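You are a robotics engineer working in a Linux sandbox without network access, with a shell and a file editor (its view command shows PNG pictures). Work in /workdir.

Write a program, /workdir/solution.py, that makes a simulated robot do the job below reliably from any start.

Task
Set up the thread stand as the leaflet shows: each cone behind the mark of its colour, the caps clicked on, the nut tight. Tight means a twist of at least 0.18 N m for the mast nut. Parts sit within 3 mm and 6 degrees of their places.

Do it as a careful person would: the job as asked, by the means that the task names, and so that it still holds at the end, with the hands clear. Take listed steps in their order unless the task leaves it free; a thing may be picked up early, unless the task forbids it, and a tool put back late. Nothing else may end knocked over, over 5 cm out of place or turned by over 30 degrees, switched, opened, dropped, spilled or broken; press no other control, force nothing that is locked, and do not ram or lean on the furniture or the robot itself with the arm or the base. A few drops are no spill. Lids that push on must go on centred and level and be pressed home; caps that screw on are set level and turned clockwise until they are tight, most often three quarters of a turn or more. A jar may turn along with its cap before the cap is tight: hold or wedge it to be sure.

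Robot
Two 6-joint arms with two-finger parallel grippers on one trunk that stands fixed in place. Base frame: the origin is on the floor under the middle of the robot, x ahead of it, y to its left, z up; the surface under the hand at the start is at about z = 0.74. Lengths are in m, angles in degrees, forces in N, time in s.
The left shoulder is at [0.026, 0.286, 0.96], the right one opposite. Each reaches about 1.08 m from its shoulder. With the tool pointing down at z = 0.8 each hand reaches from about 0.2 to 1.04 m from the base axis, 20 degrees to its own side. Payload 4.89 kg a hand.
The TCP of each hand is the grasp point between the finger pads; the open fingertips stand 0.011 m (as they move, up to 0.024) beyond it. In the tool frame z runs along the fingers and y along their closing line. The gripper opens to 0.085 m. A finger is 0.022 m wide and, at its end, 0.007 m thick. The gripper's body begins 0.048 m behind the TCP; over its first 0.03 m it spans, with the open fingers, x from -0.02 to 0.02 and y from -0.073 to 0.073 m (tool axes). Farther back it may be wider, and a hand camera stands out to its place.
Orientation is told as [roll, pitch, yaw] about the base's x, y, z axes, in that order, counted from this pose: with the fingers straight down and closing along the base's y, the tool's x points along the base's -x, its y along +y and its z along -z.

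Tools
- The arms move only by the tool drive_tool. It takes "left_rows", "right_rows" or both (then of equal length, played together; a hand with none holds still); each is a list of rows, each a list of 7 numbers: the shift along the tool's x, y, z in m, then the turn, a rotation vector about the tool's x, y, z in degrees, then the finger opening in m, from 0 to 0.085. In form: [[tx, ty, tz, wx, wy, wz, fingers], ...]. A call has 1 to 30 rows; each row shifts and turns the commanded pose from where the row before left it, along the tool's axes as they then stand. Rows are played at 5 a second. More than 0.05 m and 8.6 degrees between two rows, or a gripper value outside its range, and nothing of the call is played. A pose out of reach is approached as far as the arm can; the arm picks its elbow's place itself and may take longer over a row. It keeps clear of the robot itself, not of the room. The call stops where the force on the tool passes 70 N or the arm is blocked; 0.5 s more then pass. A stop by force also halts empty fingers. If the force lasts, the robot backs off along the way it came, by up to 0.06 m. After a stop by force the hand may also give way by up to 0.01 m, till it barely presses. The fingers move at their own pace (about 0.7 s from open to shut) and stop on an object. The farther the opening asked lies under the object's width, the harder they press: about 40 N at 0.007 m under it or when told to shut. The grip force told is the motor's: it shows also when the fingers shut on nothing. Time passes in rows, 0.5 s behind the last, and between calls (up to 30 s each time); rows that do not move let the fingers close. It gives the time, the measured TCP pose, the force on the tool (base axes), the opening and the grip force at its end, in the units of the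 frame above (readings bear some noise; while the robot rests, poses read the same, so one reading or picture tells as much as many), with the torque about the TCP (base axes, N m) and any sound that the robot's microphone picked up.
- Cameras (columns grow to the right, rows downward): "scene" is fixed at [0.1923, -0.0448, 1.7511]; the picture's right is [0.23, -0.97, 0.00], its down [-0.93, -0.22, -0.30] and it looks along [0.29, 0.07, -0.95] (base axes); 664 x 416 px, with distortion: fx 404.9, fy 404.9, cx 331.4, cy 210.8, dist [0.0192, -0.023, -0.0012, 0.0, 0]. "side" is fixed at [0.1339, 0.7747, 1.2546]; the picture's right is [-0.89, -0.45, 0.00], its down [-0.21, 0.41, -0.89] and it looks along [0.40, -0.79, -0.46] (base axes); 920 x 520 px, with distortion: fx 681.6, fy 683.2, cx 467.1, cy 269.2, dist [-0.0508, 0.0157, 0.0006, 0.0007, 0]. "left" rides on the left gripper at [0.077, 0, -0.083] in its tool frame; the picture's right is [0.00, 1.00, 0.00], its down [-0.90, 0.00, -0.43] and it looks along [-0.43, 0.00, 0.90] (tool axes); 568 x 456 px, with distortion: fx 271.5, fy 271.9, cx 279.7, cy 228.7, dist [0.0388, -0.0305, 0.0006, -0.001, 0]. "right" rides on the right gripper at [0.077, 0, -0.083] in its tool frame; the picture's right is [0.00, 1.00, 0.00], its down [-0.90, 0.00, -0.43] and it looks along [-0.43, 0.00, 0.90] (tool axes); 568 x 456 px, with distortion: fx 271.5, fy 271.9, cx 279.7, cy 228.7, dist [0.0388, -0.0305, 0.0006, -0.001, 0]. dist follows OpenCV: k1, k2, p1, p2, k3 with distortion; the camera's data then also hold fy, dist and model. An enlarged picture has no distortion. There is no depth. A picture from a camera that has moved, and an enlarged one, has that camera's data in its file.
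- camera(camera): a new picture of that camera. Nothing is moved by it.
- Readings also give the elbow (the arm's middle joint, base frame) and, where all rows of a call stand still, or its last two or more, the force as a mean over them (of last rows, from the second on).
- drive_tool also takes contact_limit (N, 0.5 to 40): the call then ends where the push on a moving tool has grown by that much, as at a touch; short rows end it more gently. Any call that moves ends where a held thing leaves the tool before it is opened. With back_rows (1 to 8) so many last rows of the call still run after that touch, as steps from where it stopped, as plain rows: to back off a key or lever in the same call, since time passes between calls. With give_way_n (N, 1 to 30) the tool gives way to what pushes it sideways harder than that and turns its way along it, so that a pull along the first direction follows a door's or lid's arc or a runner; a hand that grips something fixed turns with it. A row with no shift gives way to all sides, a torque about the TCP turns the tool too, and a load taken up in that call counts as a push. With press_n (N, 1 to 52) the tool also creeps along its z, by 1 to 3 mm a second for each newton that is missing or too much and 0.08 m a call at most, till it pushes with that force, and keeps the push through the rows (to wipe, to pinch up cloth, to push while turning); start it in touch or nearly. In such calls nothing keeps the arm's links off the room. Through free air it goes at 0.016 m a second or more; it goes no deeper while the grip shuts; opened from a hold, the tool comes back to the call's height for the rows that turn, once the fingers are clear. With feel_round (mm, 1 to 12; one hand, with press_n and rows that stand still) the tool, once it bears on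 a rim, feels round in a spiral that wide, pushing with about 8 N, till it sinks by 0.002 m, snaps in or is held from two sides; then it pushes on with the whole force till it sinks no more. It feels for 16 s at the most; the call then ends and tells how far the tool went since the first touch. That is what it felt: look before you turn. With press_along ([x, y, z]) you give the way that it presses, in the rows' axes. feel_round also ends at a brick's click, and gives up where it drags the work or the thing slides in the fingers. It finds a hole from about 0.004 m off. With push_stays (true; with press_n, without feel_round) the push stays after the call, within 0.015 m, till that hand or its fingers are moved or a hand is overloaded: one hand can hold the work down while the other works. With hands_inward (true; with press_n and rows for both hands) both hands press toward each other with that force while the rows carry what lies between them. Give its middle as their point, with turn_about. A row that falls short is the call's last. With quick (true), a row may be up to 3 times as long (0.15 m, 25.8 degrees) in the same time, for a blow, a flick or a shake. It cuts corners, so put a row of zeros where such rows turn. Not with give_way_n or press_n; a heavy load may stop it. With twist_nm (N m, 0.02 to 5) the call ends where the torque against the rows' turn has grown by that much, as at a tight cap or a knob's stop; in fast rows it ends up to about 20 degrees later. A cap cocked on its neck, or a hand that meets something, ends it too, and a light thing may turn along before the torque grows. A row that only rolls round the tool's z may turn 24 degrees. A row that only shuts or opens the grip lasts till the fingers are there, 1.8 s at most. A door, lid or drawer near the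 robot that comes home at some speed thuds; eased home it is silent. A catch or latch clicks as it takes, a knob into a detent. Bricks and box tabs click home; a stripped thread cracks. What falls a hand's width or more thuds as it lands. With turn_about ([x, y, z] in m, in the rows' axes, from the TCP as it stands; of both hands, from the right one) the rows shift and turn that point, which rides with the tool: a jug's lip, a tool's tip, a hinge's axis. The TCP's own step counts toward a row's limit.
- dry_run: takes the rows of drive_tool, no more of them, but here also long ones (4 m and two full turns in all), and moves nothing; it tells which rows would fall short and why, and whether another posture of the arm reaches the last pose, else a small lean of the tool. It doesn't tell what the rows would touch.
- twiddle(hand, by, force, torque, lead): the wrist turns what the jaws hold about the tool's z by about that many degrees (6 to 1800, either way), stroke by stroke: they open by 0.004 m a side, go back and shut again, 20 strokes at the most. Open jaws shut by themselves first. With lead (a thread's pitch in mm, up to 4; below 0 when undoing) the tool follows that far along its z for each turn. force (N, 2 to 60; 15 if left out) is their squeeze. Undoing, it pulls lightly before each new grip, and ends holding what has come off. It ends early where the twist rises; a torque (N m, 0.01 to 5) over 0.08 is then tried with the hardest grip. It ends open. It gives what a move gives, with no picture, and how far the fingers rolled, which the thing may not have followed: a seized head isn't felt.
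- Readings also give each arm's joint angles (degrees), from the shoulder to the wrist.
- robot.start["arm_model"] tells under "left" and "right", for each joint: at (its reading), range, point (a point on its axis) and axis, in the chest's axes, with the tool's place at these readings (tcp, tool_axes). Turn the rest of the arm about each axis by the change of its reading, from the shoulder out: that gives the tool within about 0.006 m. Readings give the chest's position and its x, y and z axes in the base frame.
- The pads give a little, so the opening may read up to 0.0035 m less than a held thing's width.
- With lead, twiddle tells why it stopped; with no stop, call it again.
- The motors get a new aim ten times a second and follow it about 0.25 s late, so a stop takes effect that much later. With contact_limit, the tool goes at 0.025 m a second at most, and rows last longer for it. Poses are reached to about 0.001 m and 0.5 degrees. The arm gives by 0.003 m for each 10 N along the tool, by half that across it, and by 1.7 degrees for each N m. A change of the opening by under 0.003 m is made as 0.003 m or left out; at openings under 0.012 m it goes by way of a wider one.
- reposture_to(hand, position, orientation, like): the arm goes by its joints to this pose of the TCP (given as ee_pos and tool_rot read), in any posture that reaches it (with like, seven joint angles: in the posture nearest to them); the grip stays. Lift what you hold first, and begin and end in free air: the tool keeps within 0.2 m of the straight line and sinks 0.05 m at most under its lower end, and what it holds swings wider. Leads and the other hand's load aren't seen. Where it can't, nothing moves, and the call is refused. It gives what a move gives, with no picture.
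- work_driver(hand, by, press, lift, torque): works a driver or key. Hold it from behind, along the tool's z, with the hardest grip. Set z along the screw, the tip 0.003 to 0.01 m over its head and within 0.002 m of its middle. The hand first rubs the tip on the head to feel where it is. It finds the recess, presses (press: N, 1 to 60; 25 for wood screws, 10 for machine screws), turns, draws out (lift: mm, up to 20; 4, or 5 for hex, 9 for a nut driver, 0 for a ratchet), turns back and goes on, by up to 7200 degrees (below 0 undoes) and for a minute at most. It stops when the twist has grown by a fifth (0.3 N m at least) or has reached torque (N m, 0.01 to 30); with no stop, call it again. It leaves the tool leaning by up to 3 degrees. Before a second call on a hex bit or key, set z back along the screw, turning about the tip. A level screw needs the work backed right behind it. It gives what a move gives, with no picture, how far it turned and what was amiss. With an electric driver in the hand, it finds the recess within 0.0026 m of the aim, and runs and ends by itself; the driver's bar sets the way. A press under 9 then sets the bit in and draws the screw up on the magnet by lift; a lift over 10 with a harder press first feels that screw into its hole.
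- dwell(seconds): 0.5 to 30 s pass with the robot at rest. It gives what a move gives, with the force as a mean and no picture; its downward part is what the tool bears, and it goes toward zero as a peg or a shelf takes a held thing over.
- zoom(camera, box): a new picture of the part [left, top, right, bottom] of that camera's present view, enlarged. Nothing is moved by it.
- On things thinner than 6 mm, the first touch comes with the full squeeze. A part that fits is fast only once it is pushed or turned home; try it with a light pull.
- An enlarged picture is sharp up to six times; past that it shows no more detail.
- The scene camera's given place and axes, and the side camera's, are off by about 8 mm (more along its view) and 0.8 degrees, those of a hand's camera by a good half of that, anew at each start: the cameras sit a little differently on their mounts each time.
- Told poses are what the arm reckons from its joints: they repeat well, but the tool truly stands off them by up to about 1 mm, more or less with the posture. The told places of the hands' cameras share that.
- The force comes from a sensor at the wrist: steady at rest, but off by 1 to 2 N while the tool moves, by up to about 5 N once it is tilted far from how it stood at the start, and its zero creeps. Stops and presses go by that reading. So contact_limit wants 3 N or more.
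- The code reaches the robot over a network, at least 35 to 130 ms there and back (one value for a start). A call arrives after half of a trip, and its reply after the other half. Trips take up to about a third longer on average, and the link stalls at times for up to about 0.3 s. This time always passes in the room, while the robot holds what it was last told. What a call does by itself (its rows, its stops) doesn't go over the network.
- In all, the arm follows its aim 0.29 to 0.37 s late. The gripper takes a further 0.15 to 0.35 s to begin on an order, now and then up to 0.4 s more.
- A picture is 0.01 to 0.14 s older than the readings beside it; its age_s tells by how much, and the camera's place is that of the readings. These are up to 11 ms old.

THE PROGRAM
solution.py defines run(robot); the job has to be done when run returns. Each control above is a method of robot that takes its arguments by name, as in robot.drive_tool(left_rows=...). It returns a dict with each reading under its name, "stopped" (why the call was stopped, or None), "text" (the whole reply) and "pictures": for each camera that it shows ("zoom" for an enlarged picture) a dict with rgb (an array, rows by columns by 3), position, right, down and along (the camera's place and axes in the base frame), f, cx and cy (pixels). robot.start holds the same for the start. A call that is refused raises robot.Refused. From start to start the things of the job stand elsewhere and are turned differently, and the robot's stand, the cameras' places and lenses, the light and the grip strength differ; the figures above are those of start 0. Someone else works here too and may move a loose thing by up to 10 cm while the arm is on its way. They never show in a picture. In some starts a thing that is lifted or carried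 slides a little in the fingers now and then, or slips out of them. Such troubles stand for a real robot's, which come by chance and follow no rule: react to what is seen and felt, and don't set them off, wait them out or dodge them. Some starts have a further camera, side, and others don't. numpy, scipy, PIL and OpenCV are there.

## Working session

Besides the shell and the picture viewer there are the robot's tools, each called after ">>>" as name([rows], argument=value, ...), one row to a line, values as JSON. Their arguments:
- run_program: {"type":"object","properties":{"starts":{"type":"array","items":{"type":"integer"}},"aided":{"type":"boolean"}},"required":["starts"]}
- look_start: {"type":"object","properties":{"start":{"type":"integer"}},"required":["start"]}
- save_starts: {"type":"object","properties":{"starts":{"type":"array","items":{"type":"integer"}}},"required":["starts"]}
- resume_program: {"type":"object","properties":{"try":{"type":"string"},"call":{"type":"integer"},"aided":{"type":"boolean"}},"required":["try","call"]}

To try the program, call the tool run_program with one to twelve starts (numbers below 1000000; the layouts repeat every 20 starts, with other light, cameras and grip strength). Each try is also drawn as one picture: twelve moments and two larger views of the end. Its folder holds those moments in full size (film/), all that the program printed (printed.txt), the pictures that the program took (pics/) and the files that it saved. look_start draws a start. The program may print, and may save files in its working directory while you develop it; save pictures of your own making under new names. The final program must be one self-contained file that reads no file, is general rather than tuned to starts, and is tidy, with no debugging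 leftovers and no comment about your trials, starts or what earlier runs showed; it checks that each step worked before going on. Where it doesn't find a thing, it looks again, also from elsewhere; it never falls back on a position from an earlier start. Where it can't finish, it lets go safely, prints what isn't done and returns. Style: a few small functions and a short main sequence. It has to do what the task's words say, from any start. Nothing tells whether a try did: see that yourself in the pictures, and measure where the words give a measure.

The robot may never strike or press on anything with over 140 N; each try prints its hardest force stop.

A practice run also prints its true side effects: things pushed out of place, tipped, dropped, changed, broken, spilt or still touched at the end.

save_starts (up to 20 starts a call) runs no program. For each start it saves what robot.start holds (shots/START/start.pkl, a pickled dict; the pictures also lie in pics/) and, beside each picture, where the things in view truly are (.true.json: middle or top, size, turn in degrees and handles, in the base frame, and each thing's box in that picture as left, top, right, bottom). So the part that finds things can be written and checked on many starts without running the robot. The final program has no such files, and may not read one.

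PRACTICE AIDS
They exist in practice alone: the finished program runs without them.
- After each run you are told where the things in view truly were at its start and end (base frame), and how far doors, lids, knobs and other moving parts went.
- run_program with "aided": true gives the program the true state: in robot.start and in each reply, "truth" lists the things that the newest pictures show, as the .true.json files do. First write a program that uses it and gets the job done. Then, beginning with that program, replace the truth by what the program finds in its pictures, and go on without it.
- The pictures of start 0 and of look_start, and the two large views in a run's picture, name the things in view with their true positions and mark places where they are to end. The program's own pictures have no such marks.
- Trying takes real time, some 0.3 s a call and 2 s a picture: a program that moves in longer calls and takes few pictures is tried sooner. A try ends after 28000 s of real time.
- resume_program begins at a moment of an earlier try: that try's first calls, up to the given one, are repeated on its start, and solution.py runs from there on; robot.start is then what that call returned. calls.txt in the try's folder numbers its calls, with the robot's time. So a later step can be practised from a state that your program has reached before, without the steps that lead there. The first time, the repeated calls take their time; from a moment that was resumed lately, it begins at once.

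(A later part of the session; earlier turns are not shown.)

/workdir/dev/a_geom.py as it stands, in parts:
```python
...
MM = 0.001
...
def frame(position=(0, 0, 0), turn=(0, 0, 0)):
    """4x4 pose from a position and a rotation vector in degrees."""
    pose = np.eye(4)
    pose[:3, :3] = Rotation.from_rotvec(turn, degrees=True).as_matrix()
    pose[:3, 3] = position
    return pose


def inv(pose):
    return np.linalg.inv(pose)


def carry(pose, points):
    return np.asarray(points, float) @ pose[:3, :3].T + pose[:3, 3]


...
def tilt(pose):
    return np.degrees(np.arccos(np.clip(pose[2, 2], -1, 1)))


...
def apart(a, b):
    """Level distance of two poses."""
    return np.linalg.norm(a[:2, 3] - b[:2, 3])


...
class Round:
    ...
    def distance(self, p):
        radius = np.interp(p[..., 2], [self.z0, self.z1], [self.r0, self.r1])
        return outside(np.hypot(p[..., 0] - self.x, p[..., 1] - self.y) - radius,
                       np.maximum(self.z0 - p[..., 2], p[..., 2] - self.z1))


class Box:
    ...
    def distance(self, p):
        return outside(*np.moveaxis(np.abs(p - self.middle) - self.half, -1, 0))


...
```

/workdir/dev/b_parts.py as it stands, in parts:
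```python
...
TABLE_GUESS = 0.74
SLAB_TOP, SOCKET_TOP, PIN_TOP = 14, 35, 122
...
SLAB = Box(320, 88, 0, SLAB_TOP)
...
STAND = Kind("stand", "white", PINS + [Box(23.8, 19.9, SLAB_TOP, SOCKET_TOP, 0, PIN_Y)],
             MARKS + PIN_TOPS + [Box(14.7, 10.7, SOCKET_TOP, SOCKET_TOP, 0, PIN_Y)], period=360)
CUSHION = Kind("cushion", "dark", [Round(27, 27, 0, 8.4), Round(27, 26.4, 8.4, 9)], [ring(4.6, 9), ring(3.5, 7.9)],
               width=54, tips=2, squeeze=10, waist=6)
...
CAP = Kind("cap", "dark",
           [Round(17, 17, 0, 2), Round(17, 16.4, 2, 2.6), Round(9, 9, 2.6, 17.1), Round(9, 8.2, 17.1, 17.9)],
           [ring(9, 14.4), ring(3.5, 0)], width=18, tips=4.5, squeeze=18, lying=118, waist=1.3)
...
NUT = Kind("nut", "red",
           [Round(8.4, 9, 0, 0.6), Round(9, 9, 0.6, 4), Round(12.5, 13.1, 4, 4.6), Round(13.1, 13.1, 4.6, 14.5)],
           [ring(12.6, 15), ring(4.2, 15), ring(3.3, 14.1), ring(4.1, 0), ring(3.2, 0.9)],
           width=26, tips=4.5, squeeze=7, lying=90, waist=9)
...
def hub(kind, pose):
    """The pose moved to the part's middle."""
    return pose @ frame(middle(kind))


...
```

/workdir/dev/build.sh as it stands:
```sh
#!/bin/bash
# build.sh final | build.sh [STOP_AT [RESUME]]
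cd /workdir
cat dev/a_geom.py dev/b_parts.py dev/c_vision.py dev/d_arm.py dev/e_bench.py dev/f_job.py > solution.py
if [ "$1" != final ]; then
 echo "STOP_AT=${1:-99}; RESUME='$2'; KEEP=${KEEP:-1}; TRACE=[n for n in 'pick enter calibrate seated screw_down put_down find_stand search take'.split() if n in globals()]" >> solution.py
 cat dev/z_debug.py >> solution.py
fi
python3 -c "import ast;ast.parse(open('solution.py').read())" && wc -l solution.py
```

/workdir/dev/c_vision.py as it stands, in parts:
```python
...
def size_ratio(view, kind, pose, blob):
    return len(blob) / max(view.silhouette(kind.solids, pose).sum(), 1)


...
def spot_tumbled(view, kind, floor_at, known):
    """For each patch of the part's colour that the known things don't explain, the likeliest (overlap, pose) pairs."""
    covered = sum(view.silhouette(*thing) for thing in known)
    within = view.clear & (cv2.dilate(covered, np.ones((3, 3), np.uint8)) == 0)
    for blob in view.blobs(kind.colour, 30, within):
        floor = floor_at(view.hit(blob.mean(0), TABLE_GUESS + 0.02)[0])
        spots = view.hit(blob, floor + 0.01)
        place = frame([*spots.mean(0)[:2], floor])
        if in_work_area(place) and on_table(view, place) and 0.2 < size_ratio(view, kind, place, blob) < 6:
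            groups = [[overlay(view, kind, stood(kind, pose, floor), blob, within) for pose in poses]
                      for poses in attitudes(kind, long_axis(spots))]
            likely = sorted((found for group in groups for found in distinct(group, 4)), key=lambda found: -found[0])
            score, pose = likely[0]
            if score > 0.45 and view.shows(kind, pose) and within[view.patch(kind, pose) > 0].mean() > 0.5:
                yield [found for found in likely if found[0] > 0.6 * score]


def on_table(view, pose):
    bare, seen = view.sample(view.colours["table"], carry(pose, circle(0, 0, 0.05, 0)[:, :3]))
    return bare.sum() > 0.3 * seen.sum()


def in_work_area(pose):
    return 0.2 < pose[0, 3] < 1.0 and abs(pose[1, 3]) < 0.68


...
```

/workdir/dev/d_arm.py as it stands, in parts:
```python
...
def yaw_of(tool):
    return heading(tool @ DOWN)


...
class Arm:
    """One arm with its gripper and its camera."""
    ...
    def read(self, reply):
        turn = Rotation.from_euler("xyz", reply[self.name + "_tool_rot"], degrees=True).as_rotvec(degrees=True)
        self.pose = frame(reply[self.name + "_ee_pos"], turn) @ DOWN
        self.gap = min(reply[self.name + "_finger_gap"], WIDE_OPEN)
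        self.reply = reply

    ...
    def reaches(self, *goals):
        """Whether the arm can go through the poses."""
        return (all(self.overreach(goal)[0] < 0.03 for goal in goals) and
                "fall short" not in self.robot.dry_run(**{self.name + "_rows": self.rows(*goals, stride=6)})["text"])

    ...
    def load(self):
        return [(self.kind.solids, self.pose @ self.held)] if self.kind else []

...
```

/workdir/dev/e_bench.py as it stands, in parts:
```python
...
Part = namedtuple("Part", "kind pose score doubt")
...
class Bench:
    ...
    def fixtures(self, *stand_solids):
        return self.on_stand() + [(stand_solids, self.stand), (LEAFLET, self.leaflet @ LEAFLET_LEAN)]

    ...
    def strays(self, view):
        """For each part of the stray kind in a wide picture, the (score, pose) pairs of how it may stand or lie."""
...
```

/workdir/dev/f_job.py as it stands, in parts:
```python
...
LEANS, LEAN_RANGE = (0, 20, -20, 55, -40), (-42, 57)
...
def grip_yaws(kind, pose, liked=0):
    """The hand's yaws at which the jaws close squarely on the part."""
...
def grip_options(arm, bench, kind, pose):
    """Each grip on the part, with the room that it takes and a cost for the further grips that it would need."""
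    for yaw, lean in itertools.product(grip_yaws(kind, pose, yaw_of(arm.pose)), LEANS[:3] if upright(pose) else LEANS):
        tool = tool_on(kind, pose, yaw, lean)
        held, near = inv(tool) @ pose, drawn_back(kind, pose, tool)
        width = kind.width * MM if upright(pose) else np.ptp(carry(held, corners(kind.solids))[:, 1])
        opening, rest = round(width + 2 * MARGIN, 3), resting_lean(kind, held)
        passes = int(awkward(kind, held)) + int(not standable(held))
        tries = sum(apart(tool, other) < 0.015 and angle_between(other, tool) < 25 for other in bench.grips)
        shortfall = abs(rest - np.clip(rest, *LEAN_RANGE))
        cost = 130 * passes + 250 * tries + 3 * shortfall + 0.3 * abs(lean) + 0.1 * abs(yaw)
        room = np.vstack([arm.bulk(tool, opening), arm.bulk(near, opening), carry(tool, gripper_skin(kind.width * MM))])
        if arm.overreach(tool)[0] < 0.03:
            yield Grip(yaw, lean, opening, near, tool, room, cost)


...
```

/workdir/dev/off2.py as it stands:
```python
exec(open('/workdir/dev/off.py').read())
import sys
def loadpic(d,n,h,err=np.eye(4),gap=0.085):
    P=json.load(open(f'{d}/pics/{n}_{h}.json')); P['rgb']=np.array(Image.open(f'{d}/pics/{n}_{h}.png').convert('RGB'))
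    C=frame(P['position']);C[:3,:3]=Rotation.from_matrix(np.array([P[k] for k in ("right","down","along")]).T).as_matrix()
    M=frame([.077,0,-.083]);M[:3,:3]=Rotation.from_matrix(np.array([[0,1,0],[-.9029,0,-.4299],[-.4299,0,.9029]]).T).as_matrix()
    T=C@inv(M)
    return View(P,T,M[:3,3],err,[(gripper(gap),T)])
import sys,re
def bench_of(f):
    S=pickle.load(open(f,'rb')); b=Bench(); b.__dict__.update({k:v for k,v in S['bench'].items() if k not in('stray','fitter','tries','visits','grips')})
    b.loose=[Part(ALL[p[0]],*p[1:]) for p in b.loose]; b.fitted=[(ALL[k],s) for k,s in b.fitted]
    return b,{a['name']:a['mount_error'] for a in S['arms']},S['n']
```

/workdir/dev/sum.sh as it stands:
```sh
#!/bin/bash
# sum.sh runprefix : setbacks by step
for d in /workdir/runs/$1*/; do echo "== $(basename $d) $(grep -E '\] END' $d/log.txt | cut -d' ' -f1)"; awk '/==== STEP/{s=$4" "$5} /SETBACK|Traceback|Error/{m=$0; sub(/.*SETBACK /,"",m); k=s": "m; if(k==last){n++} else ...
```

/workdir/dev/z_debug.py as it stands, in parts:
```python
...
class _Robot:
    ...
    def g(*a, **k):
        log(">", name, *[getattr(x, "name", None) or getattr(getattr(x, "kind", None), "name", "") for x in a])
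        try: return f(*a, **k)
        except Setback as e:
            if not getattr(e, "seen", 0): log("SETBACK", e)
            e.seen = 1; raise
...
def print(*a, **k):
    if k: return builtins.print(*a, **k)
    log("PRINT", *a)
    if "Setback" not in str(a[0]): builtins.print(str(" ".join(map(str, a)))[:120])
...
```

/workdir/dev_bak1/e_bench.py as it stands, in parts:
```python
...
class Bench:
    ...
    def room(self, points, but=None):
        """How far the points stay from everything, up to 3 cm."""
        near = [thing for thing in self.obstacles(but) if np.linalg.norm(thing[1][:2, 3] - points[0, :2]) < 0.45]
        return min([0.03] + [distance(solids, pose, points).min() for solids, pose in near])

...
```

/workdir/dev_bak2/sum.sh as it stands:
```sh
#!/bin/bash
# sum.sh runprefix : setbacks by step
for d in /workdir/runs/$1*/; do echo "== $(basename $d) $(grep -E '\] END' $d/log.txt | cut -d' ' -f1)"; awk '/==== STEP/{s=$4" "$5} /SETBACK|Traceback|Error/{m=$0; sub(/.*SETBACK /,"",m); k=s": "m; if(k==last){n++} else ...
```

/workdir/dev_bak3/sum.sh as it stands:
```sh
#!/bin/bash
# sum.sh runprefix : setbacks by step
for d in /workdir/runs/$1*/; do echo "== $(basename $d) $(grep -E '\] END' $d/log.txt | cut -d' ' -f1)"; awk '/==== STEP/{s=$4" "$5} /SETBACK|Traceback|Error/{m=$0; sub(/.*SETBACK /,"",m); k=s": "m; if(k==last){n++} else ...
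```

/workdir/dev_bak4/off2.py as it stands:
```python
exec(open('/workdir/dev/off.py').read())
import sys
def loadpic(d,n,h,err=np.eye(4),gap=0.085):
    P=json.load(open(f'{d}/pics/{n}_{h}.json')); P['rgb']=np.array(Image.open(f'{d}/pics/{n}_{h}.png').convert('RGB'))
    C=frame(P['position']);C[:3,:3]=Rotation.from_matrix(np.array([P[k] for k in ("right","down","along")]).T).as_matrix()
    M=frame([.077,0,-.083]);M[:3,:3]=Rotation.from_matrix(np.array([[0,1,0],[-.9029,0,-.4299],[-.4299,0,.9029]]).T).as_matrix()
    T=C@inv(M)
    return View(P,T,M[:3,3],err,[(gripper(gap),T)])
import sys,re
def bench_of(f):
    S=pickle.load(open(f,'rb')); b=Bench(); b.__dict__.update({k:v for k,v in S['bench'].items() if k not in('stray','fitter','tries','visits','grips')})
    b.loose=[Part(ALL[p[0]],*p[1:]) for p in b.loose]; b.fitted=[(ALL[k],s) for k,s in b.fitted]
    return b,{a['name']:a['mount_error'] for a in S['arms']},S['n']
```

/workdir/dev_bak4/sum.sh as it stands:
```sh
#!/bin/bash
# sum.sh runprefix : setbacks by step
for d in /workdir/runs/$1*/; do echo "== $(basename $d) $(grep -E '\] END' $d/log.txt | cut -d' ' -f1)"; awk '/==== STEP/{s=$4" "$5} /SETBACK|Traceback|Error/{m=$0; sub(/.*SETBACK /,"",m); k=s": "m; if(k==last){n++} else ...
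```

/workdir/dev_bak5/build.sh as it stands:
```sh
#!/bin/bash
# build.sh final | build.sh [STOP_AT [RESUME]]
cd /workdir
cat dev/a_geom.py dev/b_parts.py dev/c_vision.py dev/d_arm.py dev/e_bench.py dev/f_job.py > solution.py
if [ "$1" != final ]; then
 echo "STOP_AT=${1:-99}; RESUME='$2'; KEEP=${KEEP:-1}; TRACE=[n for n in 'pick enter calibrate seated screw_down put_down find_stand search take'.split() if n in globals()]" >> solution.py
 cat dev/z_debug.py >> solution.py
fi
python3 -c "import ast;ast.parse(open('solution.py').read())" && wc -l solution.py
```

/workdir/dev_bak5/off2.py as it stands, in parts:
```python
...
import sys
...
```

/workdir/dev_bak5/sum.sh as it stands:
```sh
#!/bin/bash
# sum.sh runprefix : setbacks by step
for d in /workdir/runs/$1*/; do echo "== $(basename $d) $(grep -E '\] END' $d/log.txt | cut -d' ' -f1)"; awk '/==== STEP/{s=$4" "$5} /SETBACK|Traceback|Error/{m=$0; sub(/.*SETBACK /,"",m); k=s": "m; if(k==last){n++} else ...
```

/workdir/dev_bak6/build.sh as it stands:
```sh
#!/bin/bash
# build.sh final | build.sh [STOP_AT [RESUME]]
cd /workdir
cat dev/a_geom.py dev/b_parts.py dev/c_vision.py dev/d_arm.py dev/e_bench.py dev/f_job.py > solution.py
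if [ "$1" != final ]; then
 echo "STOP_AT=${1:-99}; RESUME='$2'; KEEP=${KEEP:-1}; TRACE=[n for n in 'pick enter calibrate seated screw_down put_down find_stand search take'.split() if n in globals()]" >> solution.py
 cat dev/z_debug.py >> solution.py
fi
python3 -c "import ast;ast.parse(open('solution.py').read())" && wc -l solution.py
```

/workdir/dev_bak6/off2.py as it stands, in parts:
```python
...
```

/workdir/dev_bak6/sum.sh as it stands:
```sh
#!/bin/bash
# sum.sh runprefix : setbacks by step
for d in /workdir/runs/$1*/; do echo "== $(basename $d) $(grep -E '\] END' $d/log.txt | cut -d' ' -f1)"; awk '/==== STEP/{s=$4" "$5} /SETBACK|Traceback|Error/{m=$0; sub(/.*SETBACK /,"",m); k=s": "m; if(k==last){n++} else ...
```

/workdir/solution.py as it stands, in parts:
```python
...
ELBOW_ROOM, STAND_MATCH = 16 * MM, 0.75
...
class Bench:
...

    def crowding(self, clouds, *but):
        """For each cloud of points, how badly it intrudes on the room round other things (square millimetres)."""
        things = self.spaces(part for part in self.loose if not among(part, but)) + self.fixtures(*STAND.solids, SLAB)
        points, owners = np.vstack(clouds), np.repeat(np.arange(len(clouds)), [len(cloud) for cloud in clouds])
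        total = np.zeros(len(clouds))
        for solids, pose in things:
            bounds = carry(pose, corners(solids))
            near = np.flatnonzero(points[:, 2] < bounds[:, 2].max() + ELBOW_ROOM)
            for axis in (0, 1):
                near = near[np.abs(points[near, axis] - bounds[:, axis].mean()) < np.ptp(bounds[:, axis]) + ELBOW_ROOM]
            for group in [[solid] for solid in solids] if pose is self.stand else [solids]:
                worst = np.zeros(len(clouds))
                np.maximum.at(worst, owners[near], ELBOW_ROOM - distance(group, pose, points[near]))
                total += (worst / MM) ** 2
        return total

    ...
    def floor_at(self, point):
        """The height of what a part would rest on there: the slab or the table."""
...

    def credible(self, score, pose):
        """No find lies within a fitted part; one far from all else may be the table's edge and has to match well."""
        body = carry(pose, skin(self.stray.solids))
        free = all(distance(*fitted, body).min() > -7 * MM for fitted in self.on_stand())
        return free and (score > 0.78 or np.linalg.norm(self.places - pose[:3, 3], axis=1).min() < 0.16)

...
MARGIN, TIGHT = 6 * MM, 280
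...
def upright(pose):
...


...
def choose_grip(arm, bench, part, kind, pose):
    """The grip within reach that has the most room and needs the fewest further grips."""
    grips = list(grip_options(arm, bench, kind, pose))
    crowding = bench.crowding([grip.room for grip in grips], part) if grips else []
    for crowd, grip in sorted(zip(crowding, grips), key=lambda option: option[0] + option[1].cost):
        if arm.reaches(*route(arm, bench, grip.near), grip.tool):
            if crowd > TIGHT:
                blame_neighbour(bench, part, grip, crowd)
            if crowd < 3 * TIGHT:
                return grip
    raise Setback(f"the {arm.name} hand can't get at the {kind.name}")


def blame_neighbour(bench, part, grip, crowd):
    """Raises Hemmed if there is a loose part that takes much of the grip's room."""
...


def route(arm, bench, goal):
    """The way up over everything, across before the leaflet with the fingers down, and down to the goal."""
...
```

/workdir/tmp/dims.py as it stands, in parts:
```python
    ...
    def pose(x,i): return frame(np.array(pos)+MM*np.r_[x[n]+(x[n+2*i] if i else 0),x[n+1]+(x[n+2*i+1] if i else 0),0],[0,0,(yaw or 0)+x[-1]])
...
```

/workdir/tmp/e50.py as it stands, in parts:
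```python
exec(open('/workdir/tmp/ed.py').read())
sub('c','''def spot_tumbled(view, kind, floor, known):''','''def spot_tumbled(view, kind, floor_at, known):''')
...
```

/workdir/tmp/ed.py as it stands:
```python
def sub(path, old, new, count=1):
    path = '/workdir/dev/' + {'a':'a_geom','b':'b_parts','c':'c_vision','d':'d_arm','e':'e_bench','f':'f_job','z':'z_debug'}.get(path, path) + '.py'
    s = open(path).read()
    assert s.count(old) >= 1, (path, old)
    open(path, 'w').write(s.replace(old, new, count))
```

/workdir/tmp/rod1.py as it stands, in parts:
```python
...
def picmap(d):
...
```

```bash
cd /workdir; sed -n '/^_install = install/,$p' solution.py > tmp/hook.py; cat > tmp/e51.py <<'E'
exec(open('/workdir/tmp/ed.py').read())
sub('e','''    def crowding(self, clouds, *but):''','''    def crowding(self, clouds, *but, room=ELBOW_ROOM):''')
sub('e','''bounds[:, 2].max() + ELBOW_ROOM)''','''bounds[:, 2].max() + room)''')
sub('e','''np.ptp(bounds[:, axis]) + ELBOW_ROOM]''','''np.ptp(bounds[:, axis]) + room]''')
sub('e','''owners[near], ELBOW_ROOM - distance''','''owners[near], room - distance''')
sub('e','''    def credible(self, score, pose):''','''    def in_order(self, part):
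        """Whether the part stands upright on the table."""
        return upright(part.pose) and self.floor_at(part.pose[:3, 3]) == self.table

    def credible(self, score, pose):''')
sub('f','''    crowding = bench.crowding([grip.room for grip in grips], part) if grips else []
    for crowd, grip in sorted(zip(crowding, grips), key=lambda option: option[0] + option[1].cost):
        if arm.reaches(*route(arm, bench, grip.near), grip.tool):
            if crowd > TIGHT:
                blame_neighbour(bench, part, grip, crowd)
            if crowd < 3 * TIGHT:
                return grip''','''    rooms = [grip.room for grip in grips]
    crowding, touching = (bench.crowding(rooms, part, room=room) if grips else [] for room in (ELBOW_ROOM, 1.5 * MM))
    options = [(crowd + TIGHT * np.sqrt(touch) + grip.cost, crowd, grip)
               for crowd, touch, grip in zip(crowding, touching, grips) if crowd < 3 * TIGHT or touch < 1]
    for _, crowd, grip in sorted(options, key=lambda option: option[0]):
        if arm.reaches(*route(arm, bench, grip.near), grip.tool):
            if crowd > TIGHT:
                blame_neighbour(bench, part, grip, crowd)
            return grip''')
E
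grep -n "^def upright" -A2 dev/*.py | head; grep -n "def bulk" -A10 dev/d_arm.py; grep -n "^def skin" -A12 dev/a_geom.py
```

```text
dev/f_job.py:23:def upright(pose):
dev/f_job.py-24-    return tilt(pose) < 8
dev/f_job.py-25-
--
dev/f_job.py:32:def upright_lean(held):
dev/f_job.py-33-    """The hand's lean at which the held part is upright."""
dev/f_job.py-34-    return 180 if endwise(held) else np.degrees(np.arctan2(held[0, 2], -held[2, 2]))
78:    def bulk(self, tool, opening):
79-        """Points all over the gripper and the wrist's joints at that pose."""
80-        joints = [joint + WRIST_JOINT for joint in self.wrist_joints(tool)[1:]]
81-        return np.vstack([carry(tool, gripper_skin(opening))] + joints)
82-
83-    def play(self, rows, **options):
84-        """Plays rows and tells why they were stopped, if they were."""
85-        for first in range(0, len(rows), 30):
86-            self.read(self.robot.drive_tool(**{self.name + "_rows": rows[first:first + 30]}, **options))
87-            sounds = " ".join(line for line in self.reply["text"].splitlines() if line.startswith("heard"))
88-            self.clicked |= "snap" in sounds or "click" in sounds
176:def skin(solids):
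177-    """Points all over the solids' surfaces."""
178-    points = [corners(solids)]
179-    for solid in solids:
180-        spans = zip(solid.corners().min(0), solid.corners().max(0))
181-        axes = [np.linspace(a, b, int((b - a) / (5 * MM)) + 2) for a, b in spans]
182-        grid = np.stack(np.meshgrid(*axes), -1).reshape(-1, 3)
183-        points.append(grid[np.abs(solid.distance(grid) + 2 * MM) < 2.5 * MM])
184-    return np.vstack(points)
185-
186-
187-def hidden(points, eye, solids, pose):
188-    """Which points the solids hide from the eye."""
```

```bash
cd /workdir; python3 - <<'E'
s=open('tmp/e51.py').read()
i=s.index("'''    rooms = [grip.room")
s=s[:i]+"""'''    rooms = [grip.room for grip in grips]
    crowding, touching = (bench.crowding(rooms, part, room=room) if grips else [] for room in (ELBOW_ROOM, 1.5 * MM))
    options = sorted(zip(crowding, np.sqrt(touching), grips), key=lambda one: one[0] + TIGHT * one[1] + one[2].cost)
    for crowd, touch, grip in options:
        if arm.reaches(*route(arm, bench, grip.near), grip.tool):
            if crowd > TIGHT:
                blame_neighbour(bench, part, grip, crowd)
            if crowd < 3 * TIGHT or touch < 1:
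                return grip''')
sub('f','''def upright(pose):
    return tilt(pose) < 8


''','')
sub('f','0.2 * upright(part.pose)','0.2 * bench.in_order(part)')
sub('f','''bench.stray if upright(known.pose) else kind''','''bench.stray if bench.in_order(known) else kind''')
a=open('/workdir/dev/a_geom.py').read()
i=a.index('def tilt('); j=a.index('\\n\\n\\n',i)
open('/workdir/dev/a_geom.py','w').write(a[:j]+'\\n\\n\\ndef upright(pose):\\n    return tilt(pose) < 8'+a[j:])
"""
open('tmp/e51.py','w').write(s)
E
python3 tmp/e51.py; grep -n "def upright(" -B4 -A3 dev/a_geom.py; cat > tmp/g2.py <<'E'
exec(open('/workdir/dev/off2.py').read())
S=pickle.load(open('/workdir/runs/042_start102/state15.pkl','rb'))
b,errs,n=bench_of('/workdir/runs/042_start102/state15.pkl')
arms=[]
for d in S['arms']:
    a=Arm.__new__(Arm); a.__dict__.update(d); arms.append(a)
for kind,xy in ((CAP,(-87,-28)),(CAP,(10,-27)),(CAP,(87,35)),(NUT,(-87,-28)),(CAP,(-150,-25))):
  pose=b.stand@frame(MM*np.array([*xy,14])); part=Part(kind,pose,1,1); b.loose=[]
  a=arms[xy[0]>0]
  grips=list(grip_options(a,b,kind,pose)); rooms=[g.room for g in grips]
  c,t=(b.crowding(rooms,part,room=r) for r in (ELBOW_ROOM,1.5*MM))
  o=sorted(zip(c,np.sqrt(t),grips),key=lambda one:one[0]+TIGHT*one[1]+one[2].cost)
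  print(kind.name,xy,[(round(x[0]),round(x[1],1),round(x[2].yaw),x[2].lean) for x in o[:4]])
E
python3 tmp/g2.py
```

```text
52-def tilt(pose):
53-    return np.degrees(np.arccos(np.clip(pose[2, 2], -1, 1)))
54-
55-
56:def upright(pose):
57-    return tilt(pose) < 8
58-
59-
cap (-87, -28) [(1341, np.float64(5.7), 0, -20), (1339, np.float64(6.8), 15, -20), (1339, np.float64(6.8), -15, -20), (2069, np.float64(8.9), 0, 0)]
cap (10, -27) [(676, np.float64(2.2), 0, -20), (831, np.float64(4.6), 105, 0), (949, np.float64(4.9), -90, 0), (835, np.float64(4.9), 15, -20)]
cap (87, 35) [(2317, np.float64(11.9), -90, 0), (2323, np.float64(11.9), 90, 0), (2358, np.float64(14.8), -15, 20), (2474, np.float64(14.8), 15, 20)]
nut (-87, -28) [(1442, np.float64(6.5), 0, -20), (1569, np.float64(9.4), 15, -20), (1572, np.float64(9.5), -15, -20), (2190, np.float64(9.3), 0, 0)]
cap (-150, -25) [(535, np.float64(0.2), -45, -20), (585, np.float64(1.2), -30, -20), (677, np.float64(3.0), -60, -20), (749, np.float64(3.5), -15, -20)]
```

```bash
cd /workdir; cat > tmp/e52.py <<'E'
exec(open('/workdir/tmp/ed.py').read())
sub('e','''    def in_order(self, part):
        """Whether the part stands upright on the table."""
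        return upright(part.pose) and self.floor_at(part.pose[:3, 3]) == self.table''','''    def in_order(self, pose):
        """Whether a part at that pose stands upright on the table."""
        return upright(pose) and self.floor_at(pose[:3, 3]) == self.table''')
sub('f','bench.in_order(part)','bench.in_order(part.pose)')
sub('f','bench.in_order(known)','bench.in_order(known.pose)')
sub('f','''    for yaw, lean in itertools.product(grip_yaws(kind, pose, yaw_of(arm.pose)), LEANS[:3] if upright(pose) else LEANS):
''','''    leans = LEANS[:3] if bench.in_order(pose) else LEANS
    for yaw, lean in itertools.product(grip_yaws(kind, pose, yaw_of(arm.pose)), leans):
''')
E
python3 tmp/e52.py; cat >> tmp/g2.py <<'E'
  g=o[0][2]
  for nm,(solids,q) in zip([k.name for k,_ in b.fitted]+['stand','leaf'],b.fixtures(*STAND.solids,SLAB)):
    dd=distance(solids,q,g.room); i=dd.argmin()
    if dd[i]<1.5*MM: print('    ',nm,round(dd[i]*1000,1),np.round(carry(inv(g.tool),g.room[i])*1000))
E
python3 tmp/g2.py | sed 's/np.float64//g'
```

```text
cap (-87, -28) [(948, (2.8), 0, -40), (990, (5.6), 15, -40), (992, (5.7), -15, -40), (1004, (6.8), -30, -40)]
     yellow cone -0.5 [-11.  22.  24.]
     green cone -0.5 [-11. -22.  24.]
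cap (10, -27) [(366, (0.0), -15, -40), (414, (0.0), 0, -40), (604, (2.3), 15, -40), (676, (2.2), 0, -20)]
cap (87, 35) [(1630, (12.8), -45, 55), (1654, (12.8), 45, 55), (1776, (12.5), -30, 55), (2317, (11.9), -90, 0)]
     cushion -3.5 [-11. -22.  24.]
     holder -1.5 [ -7. -28.  18.]
     blue cone -9.9 [  2. -28.   8.]
nut (-87, -28) [(1120, (4.9), 0, -40), (1442, (6.5), 0, -20), (1193, (7.9), 15, -40), (1198, (8.0), -15, -40)]
     yellow cone -2.0 [-11.  26.  23.]
     green cone -2.0 [-11. -26.  23.]
cap (-150, -25) [(362, (0.0), -45, -40), (406, (0.0), -30, -40), (535, (0.2), -45, -20), (499, (1.4), -60, -40)]
```

```bash
cd /workdir; sed -i 's/or touch < 1:/or touch < 4:/' dev/f_job.py; KEEP=0 dev/build.sh 99; cat tmp/hook.py >> solution.py; sed -i 's/> 2700:/> 2400:/' solution.py
```

```text
1913 solution.py
```

>>> run_program(starts=[102,145])

```text
start 102: the program ran to its end; ended at 1566 s after 943 calls; force stops 0; side effects: none; picture: runs/043_start102/film.png
truly, at the start (base frame, m): thread stand base middle [0.472, 0.07, 0.801], turned -90.0 degrees; cone cushion middle [0.57, 0.201, 0.744], turned -122.0 degrees; cone holder middle [0.315, 0.431, 0.758], turned 43.0 degrees; thread cone middle [0.58, 0.299, 0.782], turned -80.0 degrees; cone cushion middle [0.373, 0.066, 0.744], turned 81.0 degrees; cone holder middle [0.424, 0.44, 0.758], turned 90.0 degrees; thread cone middle [0.437, 0.308, 0.782], turned -84.0 degrees; cone cushion middle [0.286, -0.252, 0.744], turned -155.0 degrees; cone holder middle [0.571, 0.121, 0.758], turned -102.0 degrees; thread cone middle [0.638, 0.39, 0.782], turned -66.0 degrees; cone cushion middle [0.372, -0.046, 0.744], turned -121.0 degrees; cone holder middle [0.369, 0.221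, 0.758], turned -148.0 degrees; thread cone middle [0.519, 0.418, 0.782], turned -98.0 degrees; mast foot middle [0.505, -0.156, 0.795], turned -85.0 degrees; mast rod middle [0.511, -0.215, 0.802], turned -85.0 degrees; thread guide bar middle [0.305, 0.07, 0.745], turned -90.0 degrees
truly, at the end (base frame, m): thread stand base middle [0.472, 0.07, 0.801], turned -90.0 degrees; cone cushion middle [0.48, 0.192, 0.758], turned 111.0 degrees; cone holder middle [0.48, -0.052, 0.781], turned 25.0 degrees; thread cone middle [0.481, 0.193, 0.805], turned -169.0 degrees; cone cushion middle [0.481, -0.052, 0.758], turned -38.0 degrees; cone holder middle [0.481, 0.192, 0.781], turned 1.0 degrees; thread cone middle [0.481, 0.122, 0.805], turned -174.0 degrees; cone cushion middle [0.48, 0.017, 0.758], turned -60.0 degrees; cone holder middle [0.48, 0.018, 0.781], turned -24.0 degrees; thread cone middle [0.48, 0.018, 0.805], turned 22.0 degrees; cone cushion middle [0.48, 0.122, 0.758], turned 148.0 degrees; cone holder middle [0.48, 0.122, 0.781], turned 122.0 degrees; thread cone middle [0.481, -0.052, 0.805], turned -8.0 degrees; mast foot middle [0.48, 0.07, 0.805], turned -91.0 degrees; mast rod middle [0.481, 0.07, 0.892], turned -92.0 degrees; thread guide bar middle [0.481, 0.07, 0.933], turned 92.0 degrees
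The thread stand is set up.

start 145: the program ran to its end; ended at 1500 s after 867 calls; force stops 0; side effects: none; picture: runs/043_start145/film.png
truly, at the start (base frame, m): thread stand base middle [0.508, 0.04, 0.801], turned -90.0 degrees; cone cushion middle [0.642, 0.07, 0.744], turned 2.0 degrees; cone holder middle [0.352, 0.218, 0.758], turned -21.0 degrees; thread cone middle [0.624, 0.202, 0.782], turned -76.0 degrees; cone cushion middle [0.417, 0.134, 0.744], turned 91.0 degrees; cone holder middle [0.416, 0.029, 0.758], turned -149.0 degrees; thread cone middle [0.542, 0.254, 0.782], turned -92.0 degrees; cone cushion middle [0.629, -0.034, 0.744], turned -102.0 degrees; cone holder middle [0.396, 0.326, 0.758], turned -79.0 degrees; thread cone middle [0.651, 0.318, 0.782], turned -99.0 degrees; cone cushion middle [0.416, -0.089, 0.744], turned 100.0 degrees; cone holder middle [0.497, 0.439, 0.758], turned 5.0 degrees; thread cone middle [0.552, 0.333, 0.782], turned -90.0 degrees; mast foot middle [0.552, -0.188, 0.795], turned -89.0 degrees; mast rod middle [0.553, -0.248, 0.802], turned -89.0 degrees; thread guide bar middle [0.355, 0.034, 0.745], turned -90.0 degrees
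truly, at the end (base frame, m): thread stand base middle [0.508, 0.04, 0.801], turned -90.0 degrees; cone cushion middle [0.516, -0.082, 0.758], turned -166.0 degrees; cone holder middle [0.516, -0.013, 0.772], turned 64.0 degrees; thread cone middle [0.517, 0.162, 0.805], turned -165.0 degrees; cone cushion middle [0.517, 0.162, 0.758], turned 1.0 degrees; cone holder middle [0.517, 0.092, 0.781], turned 115.0 degrees; thread cone middle [0.517, 0.092, 0.805], turned 165.0 degrees; cone cushion middle [0.603, 0.051, 0.744], turned -93.0 degrees; cone holder middle [0.516, 0.162, 0.781], turned -166.0 degrees; thread cone middle [0.516, -0.013, 0.796], turned -12.0 degrees; cone cushion middle [0.516, 0.091, 0.758], turned 15.0 degrees; cone holder middle [0.516, -0.082, 0.781], turned 96.0 degrees; thread cone middle [0.516, -0.082, 0.805], turned -1.0 degrees; mast foot middle [0.516, 0.04, 0.805], turned -91.0 degrees; mast rod middle [0.516, 0.04, 0.892], turned -91.0 degrees; thread guide bar middle [0.516, 0.04, 0.933], turned 92.0 degrees
a cushion was not seen to sit right; a red cone was not seen to sit right
```

```bash
cd /workdir; N=12 dev/sum.sh 043; sed -n '/STEP 1 cushion try 1/,/STEP 4 /p' runs/043_start145/log.txt | grep -E "STEP|measured|grip |SETBACK|fit cushion|fit pin|> |contact_limit" | sed 's/  */ /g; s/, /,/g' | cut -c1-250 | head -70
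```

```text
== 043_start102 [943|2392s]
  [159|251s] 3 cushion: the cushion stood on its edge
  [204|334s] 3 cushion: the cushion missed the pin
  [209|343s] 3 cushion: the cushion has turned in the fingers
  [219|362s] 3 cushion: something lies under the cushion x5
  [258|423s] 3 cushion: the cushion left the fingers
  [718|1350s] 16 mast: the mast foot missed the socket
== 043_start145 [867|2244s]
  [216|366s] 4 holder: the holder missed the pin
  [269|461s] 7 holder: no holder where it seemed to be
[81|131s] ==== STEP 1 cushion try 1 loose: blu55,33 hol50,44 cap39,-26 cap46,-29 cap47,-19 rac55,-22 nut65,-21 gre54,26 red65,32 cus42,-9 hol42,3 cap38,-19 gui36,3 hol35,22 hol40,33 yel63,20 cus63,-3
[81|131s] > search cushion
[108|174s] > take cushion
[108|174s] > pick right cushion cushion
[112|181s] fit cushion share 0.99 (416.4,-90.1,740.6|[-0. -0. -0.]) d (0.4,-0.1,0.6|[-0. -0. -0.])
[112|181s] fit cushion share 1.01 (416.4,-90.1,740.6|[-0. -0. -0.]) d (0.3,-0.1,0.6|[-0. -0. -0.])
[112|181s] measured cushion 6 hub [416.4 -90.1 745.1] tilt 0.0 head 167.1 
[113|183s] grip [0.2 0. 0.07] crowd 0 1.1s
[115|186s] fit cushion share 0.99 (416.3,-89.6,740.9|[-0. -0. -0.]) d (-0.1,0.5,0.3|[-0. -0. -0.])
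[115|186s] fit cushion share 0.98 (416.3,-89.6,740.9|[-0. -0. -0.]) d (-0.1,0.5,0.3|[-0. -0. -0.])
[115|186s] fit cushion share 1.01 (416.2,-89.6,741.0|[ -0.1 0. 176.6]) d (0.2,-0.5,0.4|[ 0. 0. -0.])
[115|186s] fit cushion share 1.01 (416.2,-89.6,741.0|[ -0.1 0. 176.6]) d (0.2,-0.5,0.4|[ 0. 0. -0.])
[115|186s] measured cushion 2 hub [416.2 -89.6 745.5] tilt 0.0 head 162.9 
[117|188s] drive r 1 {'contact_limit': 5} t 202.5 [0.4169,-0.0899,0.7633] [0.3,0.3,0.2] F [-0.3,0.4,0.1] gap 0.0665 0.0 Tq [-0.05,-0.03,-0.01] 
[118|190s] > enter right cushion
[121|198s] fit cushion share 0.92 (515.5,56.8,876.0|[ -0.4 0.3 -90.3]) d (-0.0,0.2,-0.0|[-0.6 0.1 -0.2])
[121|198s] fit cushion share 0.9 (515.5,56.7,876.0|[ -0.7 0.6 -90.3]) d (0.0,0.2,-0.1|[-0.9 0.1 -0.2])
[121|198s] fit cushion share 0.87 (515.5,56.9,876.2|[ -0.7 0.9 -90.2]) d (-0.2,0.2,0.1|[-1.1 0.3 -0.1])
[122|201s] fit pin share 0.98 (516.4,90.8,861.9|[ 0. -0. -90.2]) d (-0.4,-0.0,-0.1|[0. 0. 0.])
[125|209s] drive r 2 {'contact_limit': 12} t 217.0 [0.5157,0.09,0.8182] [0.8,0.3,-89.7] F [1.1,0.8,-0.1] gap 0.0473 13.3 Tq [-0.06,-0.09,0.04] 
[127|212s] > seated right cushion
[128|213s] fit cushion share 0.85 (516.7,90.7,754.6|[ 0. -0.2 -90.2]) d (-0.4,0.3,0.6|[ 0.1 -0.1 0. ])
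[128|213s] ==== STEP 2 cushion try 0 loose: hol35,22 hol40,32 hol50,44 rac55,-22 nut65,-21 yel63,20 gre54,26 red65,32 cus63,-3 blu55,33 hol42,3 gui35,3 cap38,-18 cap39,-27 cap47,-29 cap47,-19
[128|213s] > take cushion
[128|213s] > pick right cushion cushion
[131|218s] fit cushion share 0.97 (629.2,-34.4,740.5|[-0. -0. -0.]) d (0.3,-0.6,0.5|[-0. -0. -0.])
[131|218s] fit cushion share 0.97 (629.2,-34.4,740.5|[-0. -0. -0.]) d (0.3,-0.6,0.5|[-0. -0. -0.])
[131|218s] measured cushion 1 hub [629.2 -34.4 745. ] tilt 0.0 head 167.8 
[132|220s] grip [14.6 0. 0.07] crowd 0 1.1s
[134|222s] fit cushion share 0.97 (629.2,-34.2,740.7|[-0. -0. -0.]) d (0.0,0.2,0.2|[-0. -0. 0.])
[134|222s] fit cushion share 0.96 (629.2,-34.2,740.7|[-0. -0. -0.]) d (0.0,0.2,0.2|[-0. -0. -0.])
[134|222s] measured cushion 1 hub [629.2 -34.2 745.2] tilt 0.0 head 161.4 
[136|224s] drive r 1 {'contact_limit': 5} t 232.6 [0.6293,-0.0339,0.7632] [0.1,0.2,14.8] F [-0.5,0.5,0.1] gap 0.0665 0.1 Tq [-0.08,-0.07,0.0] 
[137|226s] > enter right cushion
[140|233s] fit cushion share 0.96 (516.7,22.6,875.5|[-0.2 -0.1 89.7]) d (0.1,-0.1,-0.4|[-0.1 -0. -0. ])
[140|233s] fit cushion share 0.63 (516.5,20.8,875.5|[ 4.6 -4.5 89.6]) d (-1.7,0.2,-0.4|[ 0.1 -5.9 0. ])
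[140|233s] fit cushion share 0.61 (516.7,22.3,874.7|[ 7.2 -7.6 89.5]) d (-0.2,-0.1,-1.3|[-0.2 -9.5 -0. ])
[141|234s] fit pin share 0.96 (516.0,-12.8,862.3|[ -0. -0. -90.2]) d (-0.1,-0.1,0.2|[ 0. -0. 0.])
[144|241s] drive r 2 {'contact_limit': 12} t 247.0 [0.5157,-0.0131,0.8193] [-0.1,0.3,89.7] F [-0.1,0.3,-0.2] gap 0.0475 13.6 Tq [-0.04,-0.04,0.01] 
[146|245s] > seated right cushion
[147|246s] fit cushion share 0.74 (515.9,-14.0,759.1|[ -0.5 0.5 -90.2]) d (1.1,-0.1,5.0|[-0.6 0. -0. ])
[149|249s] fit cushion share 0.67 (516.2,-13.5,758.8|[ 0.8 -1. -90.2]) d (0.6,0.2,4.8|[ 1.1 -0.1 -0. ])
[151|251s] fit cushion share 0.48 (515.3,-11.6,754.0|[ -0.2 -0.8 -90.2]) d (-1.3,-0.7,-0.1|[ 0.4 -0.6 -0. ])
[151|251s] > search cushion
[178|294s] ==== STEP 3 cushion try 0 loose: hol50,44 cus50,-5 cap39,-27 rac55,-22 cap46,-29 cap47,-19 nut65,-21 yel63,20 gre54,26 red65,32 blu55,33 hol35,22 hol40,33 hol42,3 cap38,-19 gui36,3
[178|294s] > take cushion
[178|294s] > pick right cushion cushion
[181|299s] fit cushion share 0.76 (496.7,-48.4,754.5|[ -0. -0. 154.7]) d (0.2,-0.5,0.5|[-0. 0. 0.])
[181|299s] fit cushion share 0.76 (496.7,-48.4,754.5|[ -0. -0. 154.7]) d (0.2,-0.5,0.5|[-0. 0. 0.])
[181|299s] measured cushion 1 hub [496.7 -48.4 759. ] tilt 0.0 head 171.8 
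[182|301s] grip [-105.3 0. 0.07] crowd 578 1.7s
[184|305s] fit cushion share 0.78 (496.6,-48.5,754.5|[ -0. -0. 154.7]) d (-0.0,0.1,-0.0|[-0. 0. -0.])
[184|305s] fit cushion share 0.79 (496.7,-48.5,754.5|[ -0. -0. 154.7]) d (-0.0,0.0,0.0|[-0. 0. 0.])
[184|305s] measured cushion 1 hub [496.7 -48.5 759. ] tilt 0.0 head 179.9 
[186|307s] drive r 1 {'contact_limit': 5} t 319.0 [0.4962,-0.0483,0.7771] [-0.1,-0.1,-105.1] F [0.0,0.6,-0.1] gap 0.066 0.0 Tq [-0.08,0.0,0.02] 
[187|309s] > enter right cushion
[191|324s] fit cushion share 0.66 (515.8,-46.8,878.2|[ 0.4 -0.8 89.9]) d (1.2,-0.5,1.5|[-0. -0.9 0. ])
[191|324s] fit cushion share 0.78 (515.6,-48.9,878.4|[ 5.3 -6.8 89.6]) d (-0.9,-0.2,1.8|[-0.8 -7.9 -0.1])
[191|324s] fit cushion share 0.67 (515.6,-48.0,876.2|[ 11.5 -12.6 89.3]) d (-0.0,-0.2,-0.4|[ -0.5 -15.6 -0. ])
[192|325s] fit pin share 0.94 (515.9,-83.0,862.1|[ 0. -0. -90.2]) d (0.2,-0.0,-0.0|[ 0. -0. 0.])
[195|334s] drive r 2 {'contact_limit': 12} t 336.3 [0.5159,-0.0796,0.8186] [0.8,7.7,89.9] F [-0.4,0.7,0.1] gap 0.0468 10.4 Tq [-0.14,-0.05,0.02] 
[197|338s] > seated right cushion
[198|339s] fit cushion share 0.84 (515.9,-83.0,754.5|[ 0. -0. -90.2]) d (0.3,0.0,0.4|[0. 0. 0.])
[198|339s] ==== STEP 4 holder try 0 loose: hol50,44 cap39,-27 cap46,-29 nut65,-21 gre54,26 red65,32 blu55,33 hol35,22 hol40,33 gui36,3 yel63,20 hol42,3 cap38,-18 cap47,-19 rac55,-22
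```

```bash
cd /workdir; cat > tmp/g3.py <<'E'
exec(open('/workdir/tmp/rod1.py').read().split("def rodviews")[0])
import sys
def go(d,st,n0,n1,kind):
    ns,fs=picmap(d); b,errs,n=bench_of(d+'/'+st); b.stray=kind
    for n,f in zip(ns,fs):
        k,h=f.split('/')[-1][:-4].split('_')[:2]
        if n0<n<n1 and h in errs:
            v=loadpic(d,k,h,errs[h])
            print(n,[(round(float(l[0][0]),2),np.int32(carry(inv(b.stand),hub(kind,l[0][1])[:3,3])*1000).tolist(),round(tilt(l[0][1]))) for l in b.strays(v) if apart(l[0][1],b.stand)<0.17 and not b.in_order(l[0][1])],end=' ')
    print()
go('/workdir/runs/043_start145','state01_1.pkl',81,108,CUSHION)
go('/workdir/runs/043_start102','state01_1.pkl',81,108,CUSHION)
E
python3 tmp/g3.py; python3 - <<'E'
exec(open('/workdir/tmp/ed.py').read())
sub('c','''        if in_work_area(place) and on_table(view, place) and 0.2 < size_ratio(view, kind, place, blob) < 6:''','''        borne = floor > TABLE_GUESS + SLAB_TOP * MM / 2 or on_table(view, place)
        if in_work_area(place) and borne and 0.2 < size_ratio(view, kind, place, blob) < 6:''')
E
python3 tmp/g3.py
```

```text
85 [] 87 [] 89 [] 91 [(0.92, [71, 121, 11], 16)] 93 [(0.85, [126, -91, 11], 16), (0.91, [72, 118, 11], 16)] 97 [] 99 [] 101 [] 103 [(0.98, [72, 121, 11], 16)] 105 [(0.98, [126, -91, 11], 16)] 
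86 [] 88 [] 90 [] 92 [] 94 [] 98 [] 100 [] 102 [] 104 [] 106 [(0.97, [113, -98, 11], 16)] 
85 [(0.96, [88, -10, 18], 0)] 87 [] 89 [] 91 [(0.97, [85, -9, 25], 16), (0.92, [71, 121, 11], 16)] 93 [(0.85, [126, -91, 11], 16), (0.95, [86, -12, 25], 16), (0.91, [72, 118, 11], 16)] 97 [(0.95, [92, -11, 25], 16)] 99 [(0.8, [104, -13, 41], 90)] 101 [] 103 [(0.97, [87, -10, 18], 0), (0.98, [72, 121, 11], 16)] 105 [(0.98, [126, -91, 11], 16), (0.95, [86, -12, 25], 16)] 
86 [(0.97, [86, -12, 18], 0)] 88 [] 90 [] 92 [] 94 [(0.94, [86, -12, 25], 16)] 98 [(0.95, [90, -12, 25], 16)] 100 [] 102 [] 104 [] 106 [(0.97, [113, -98, 11], 16), (0.94, [85, -13, 25], 16)] 
```

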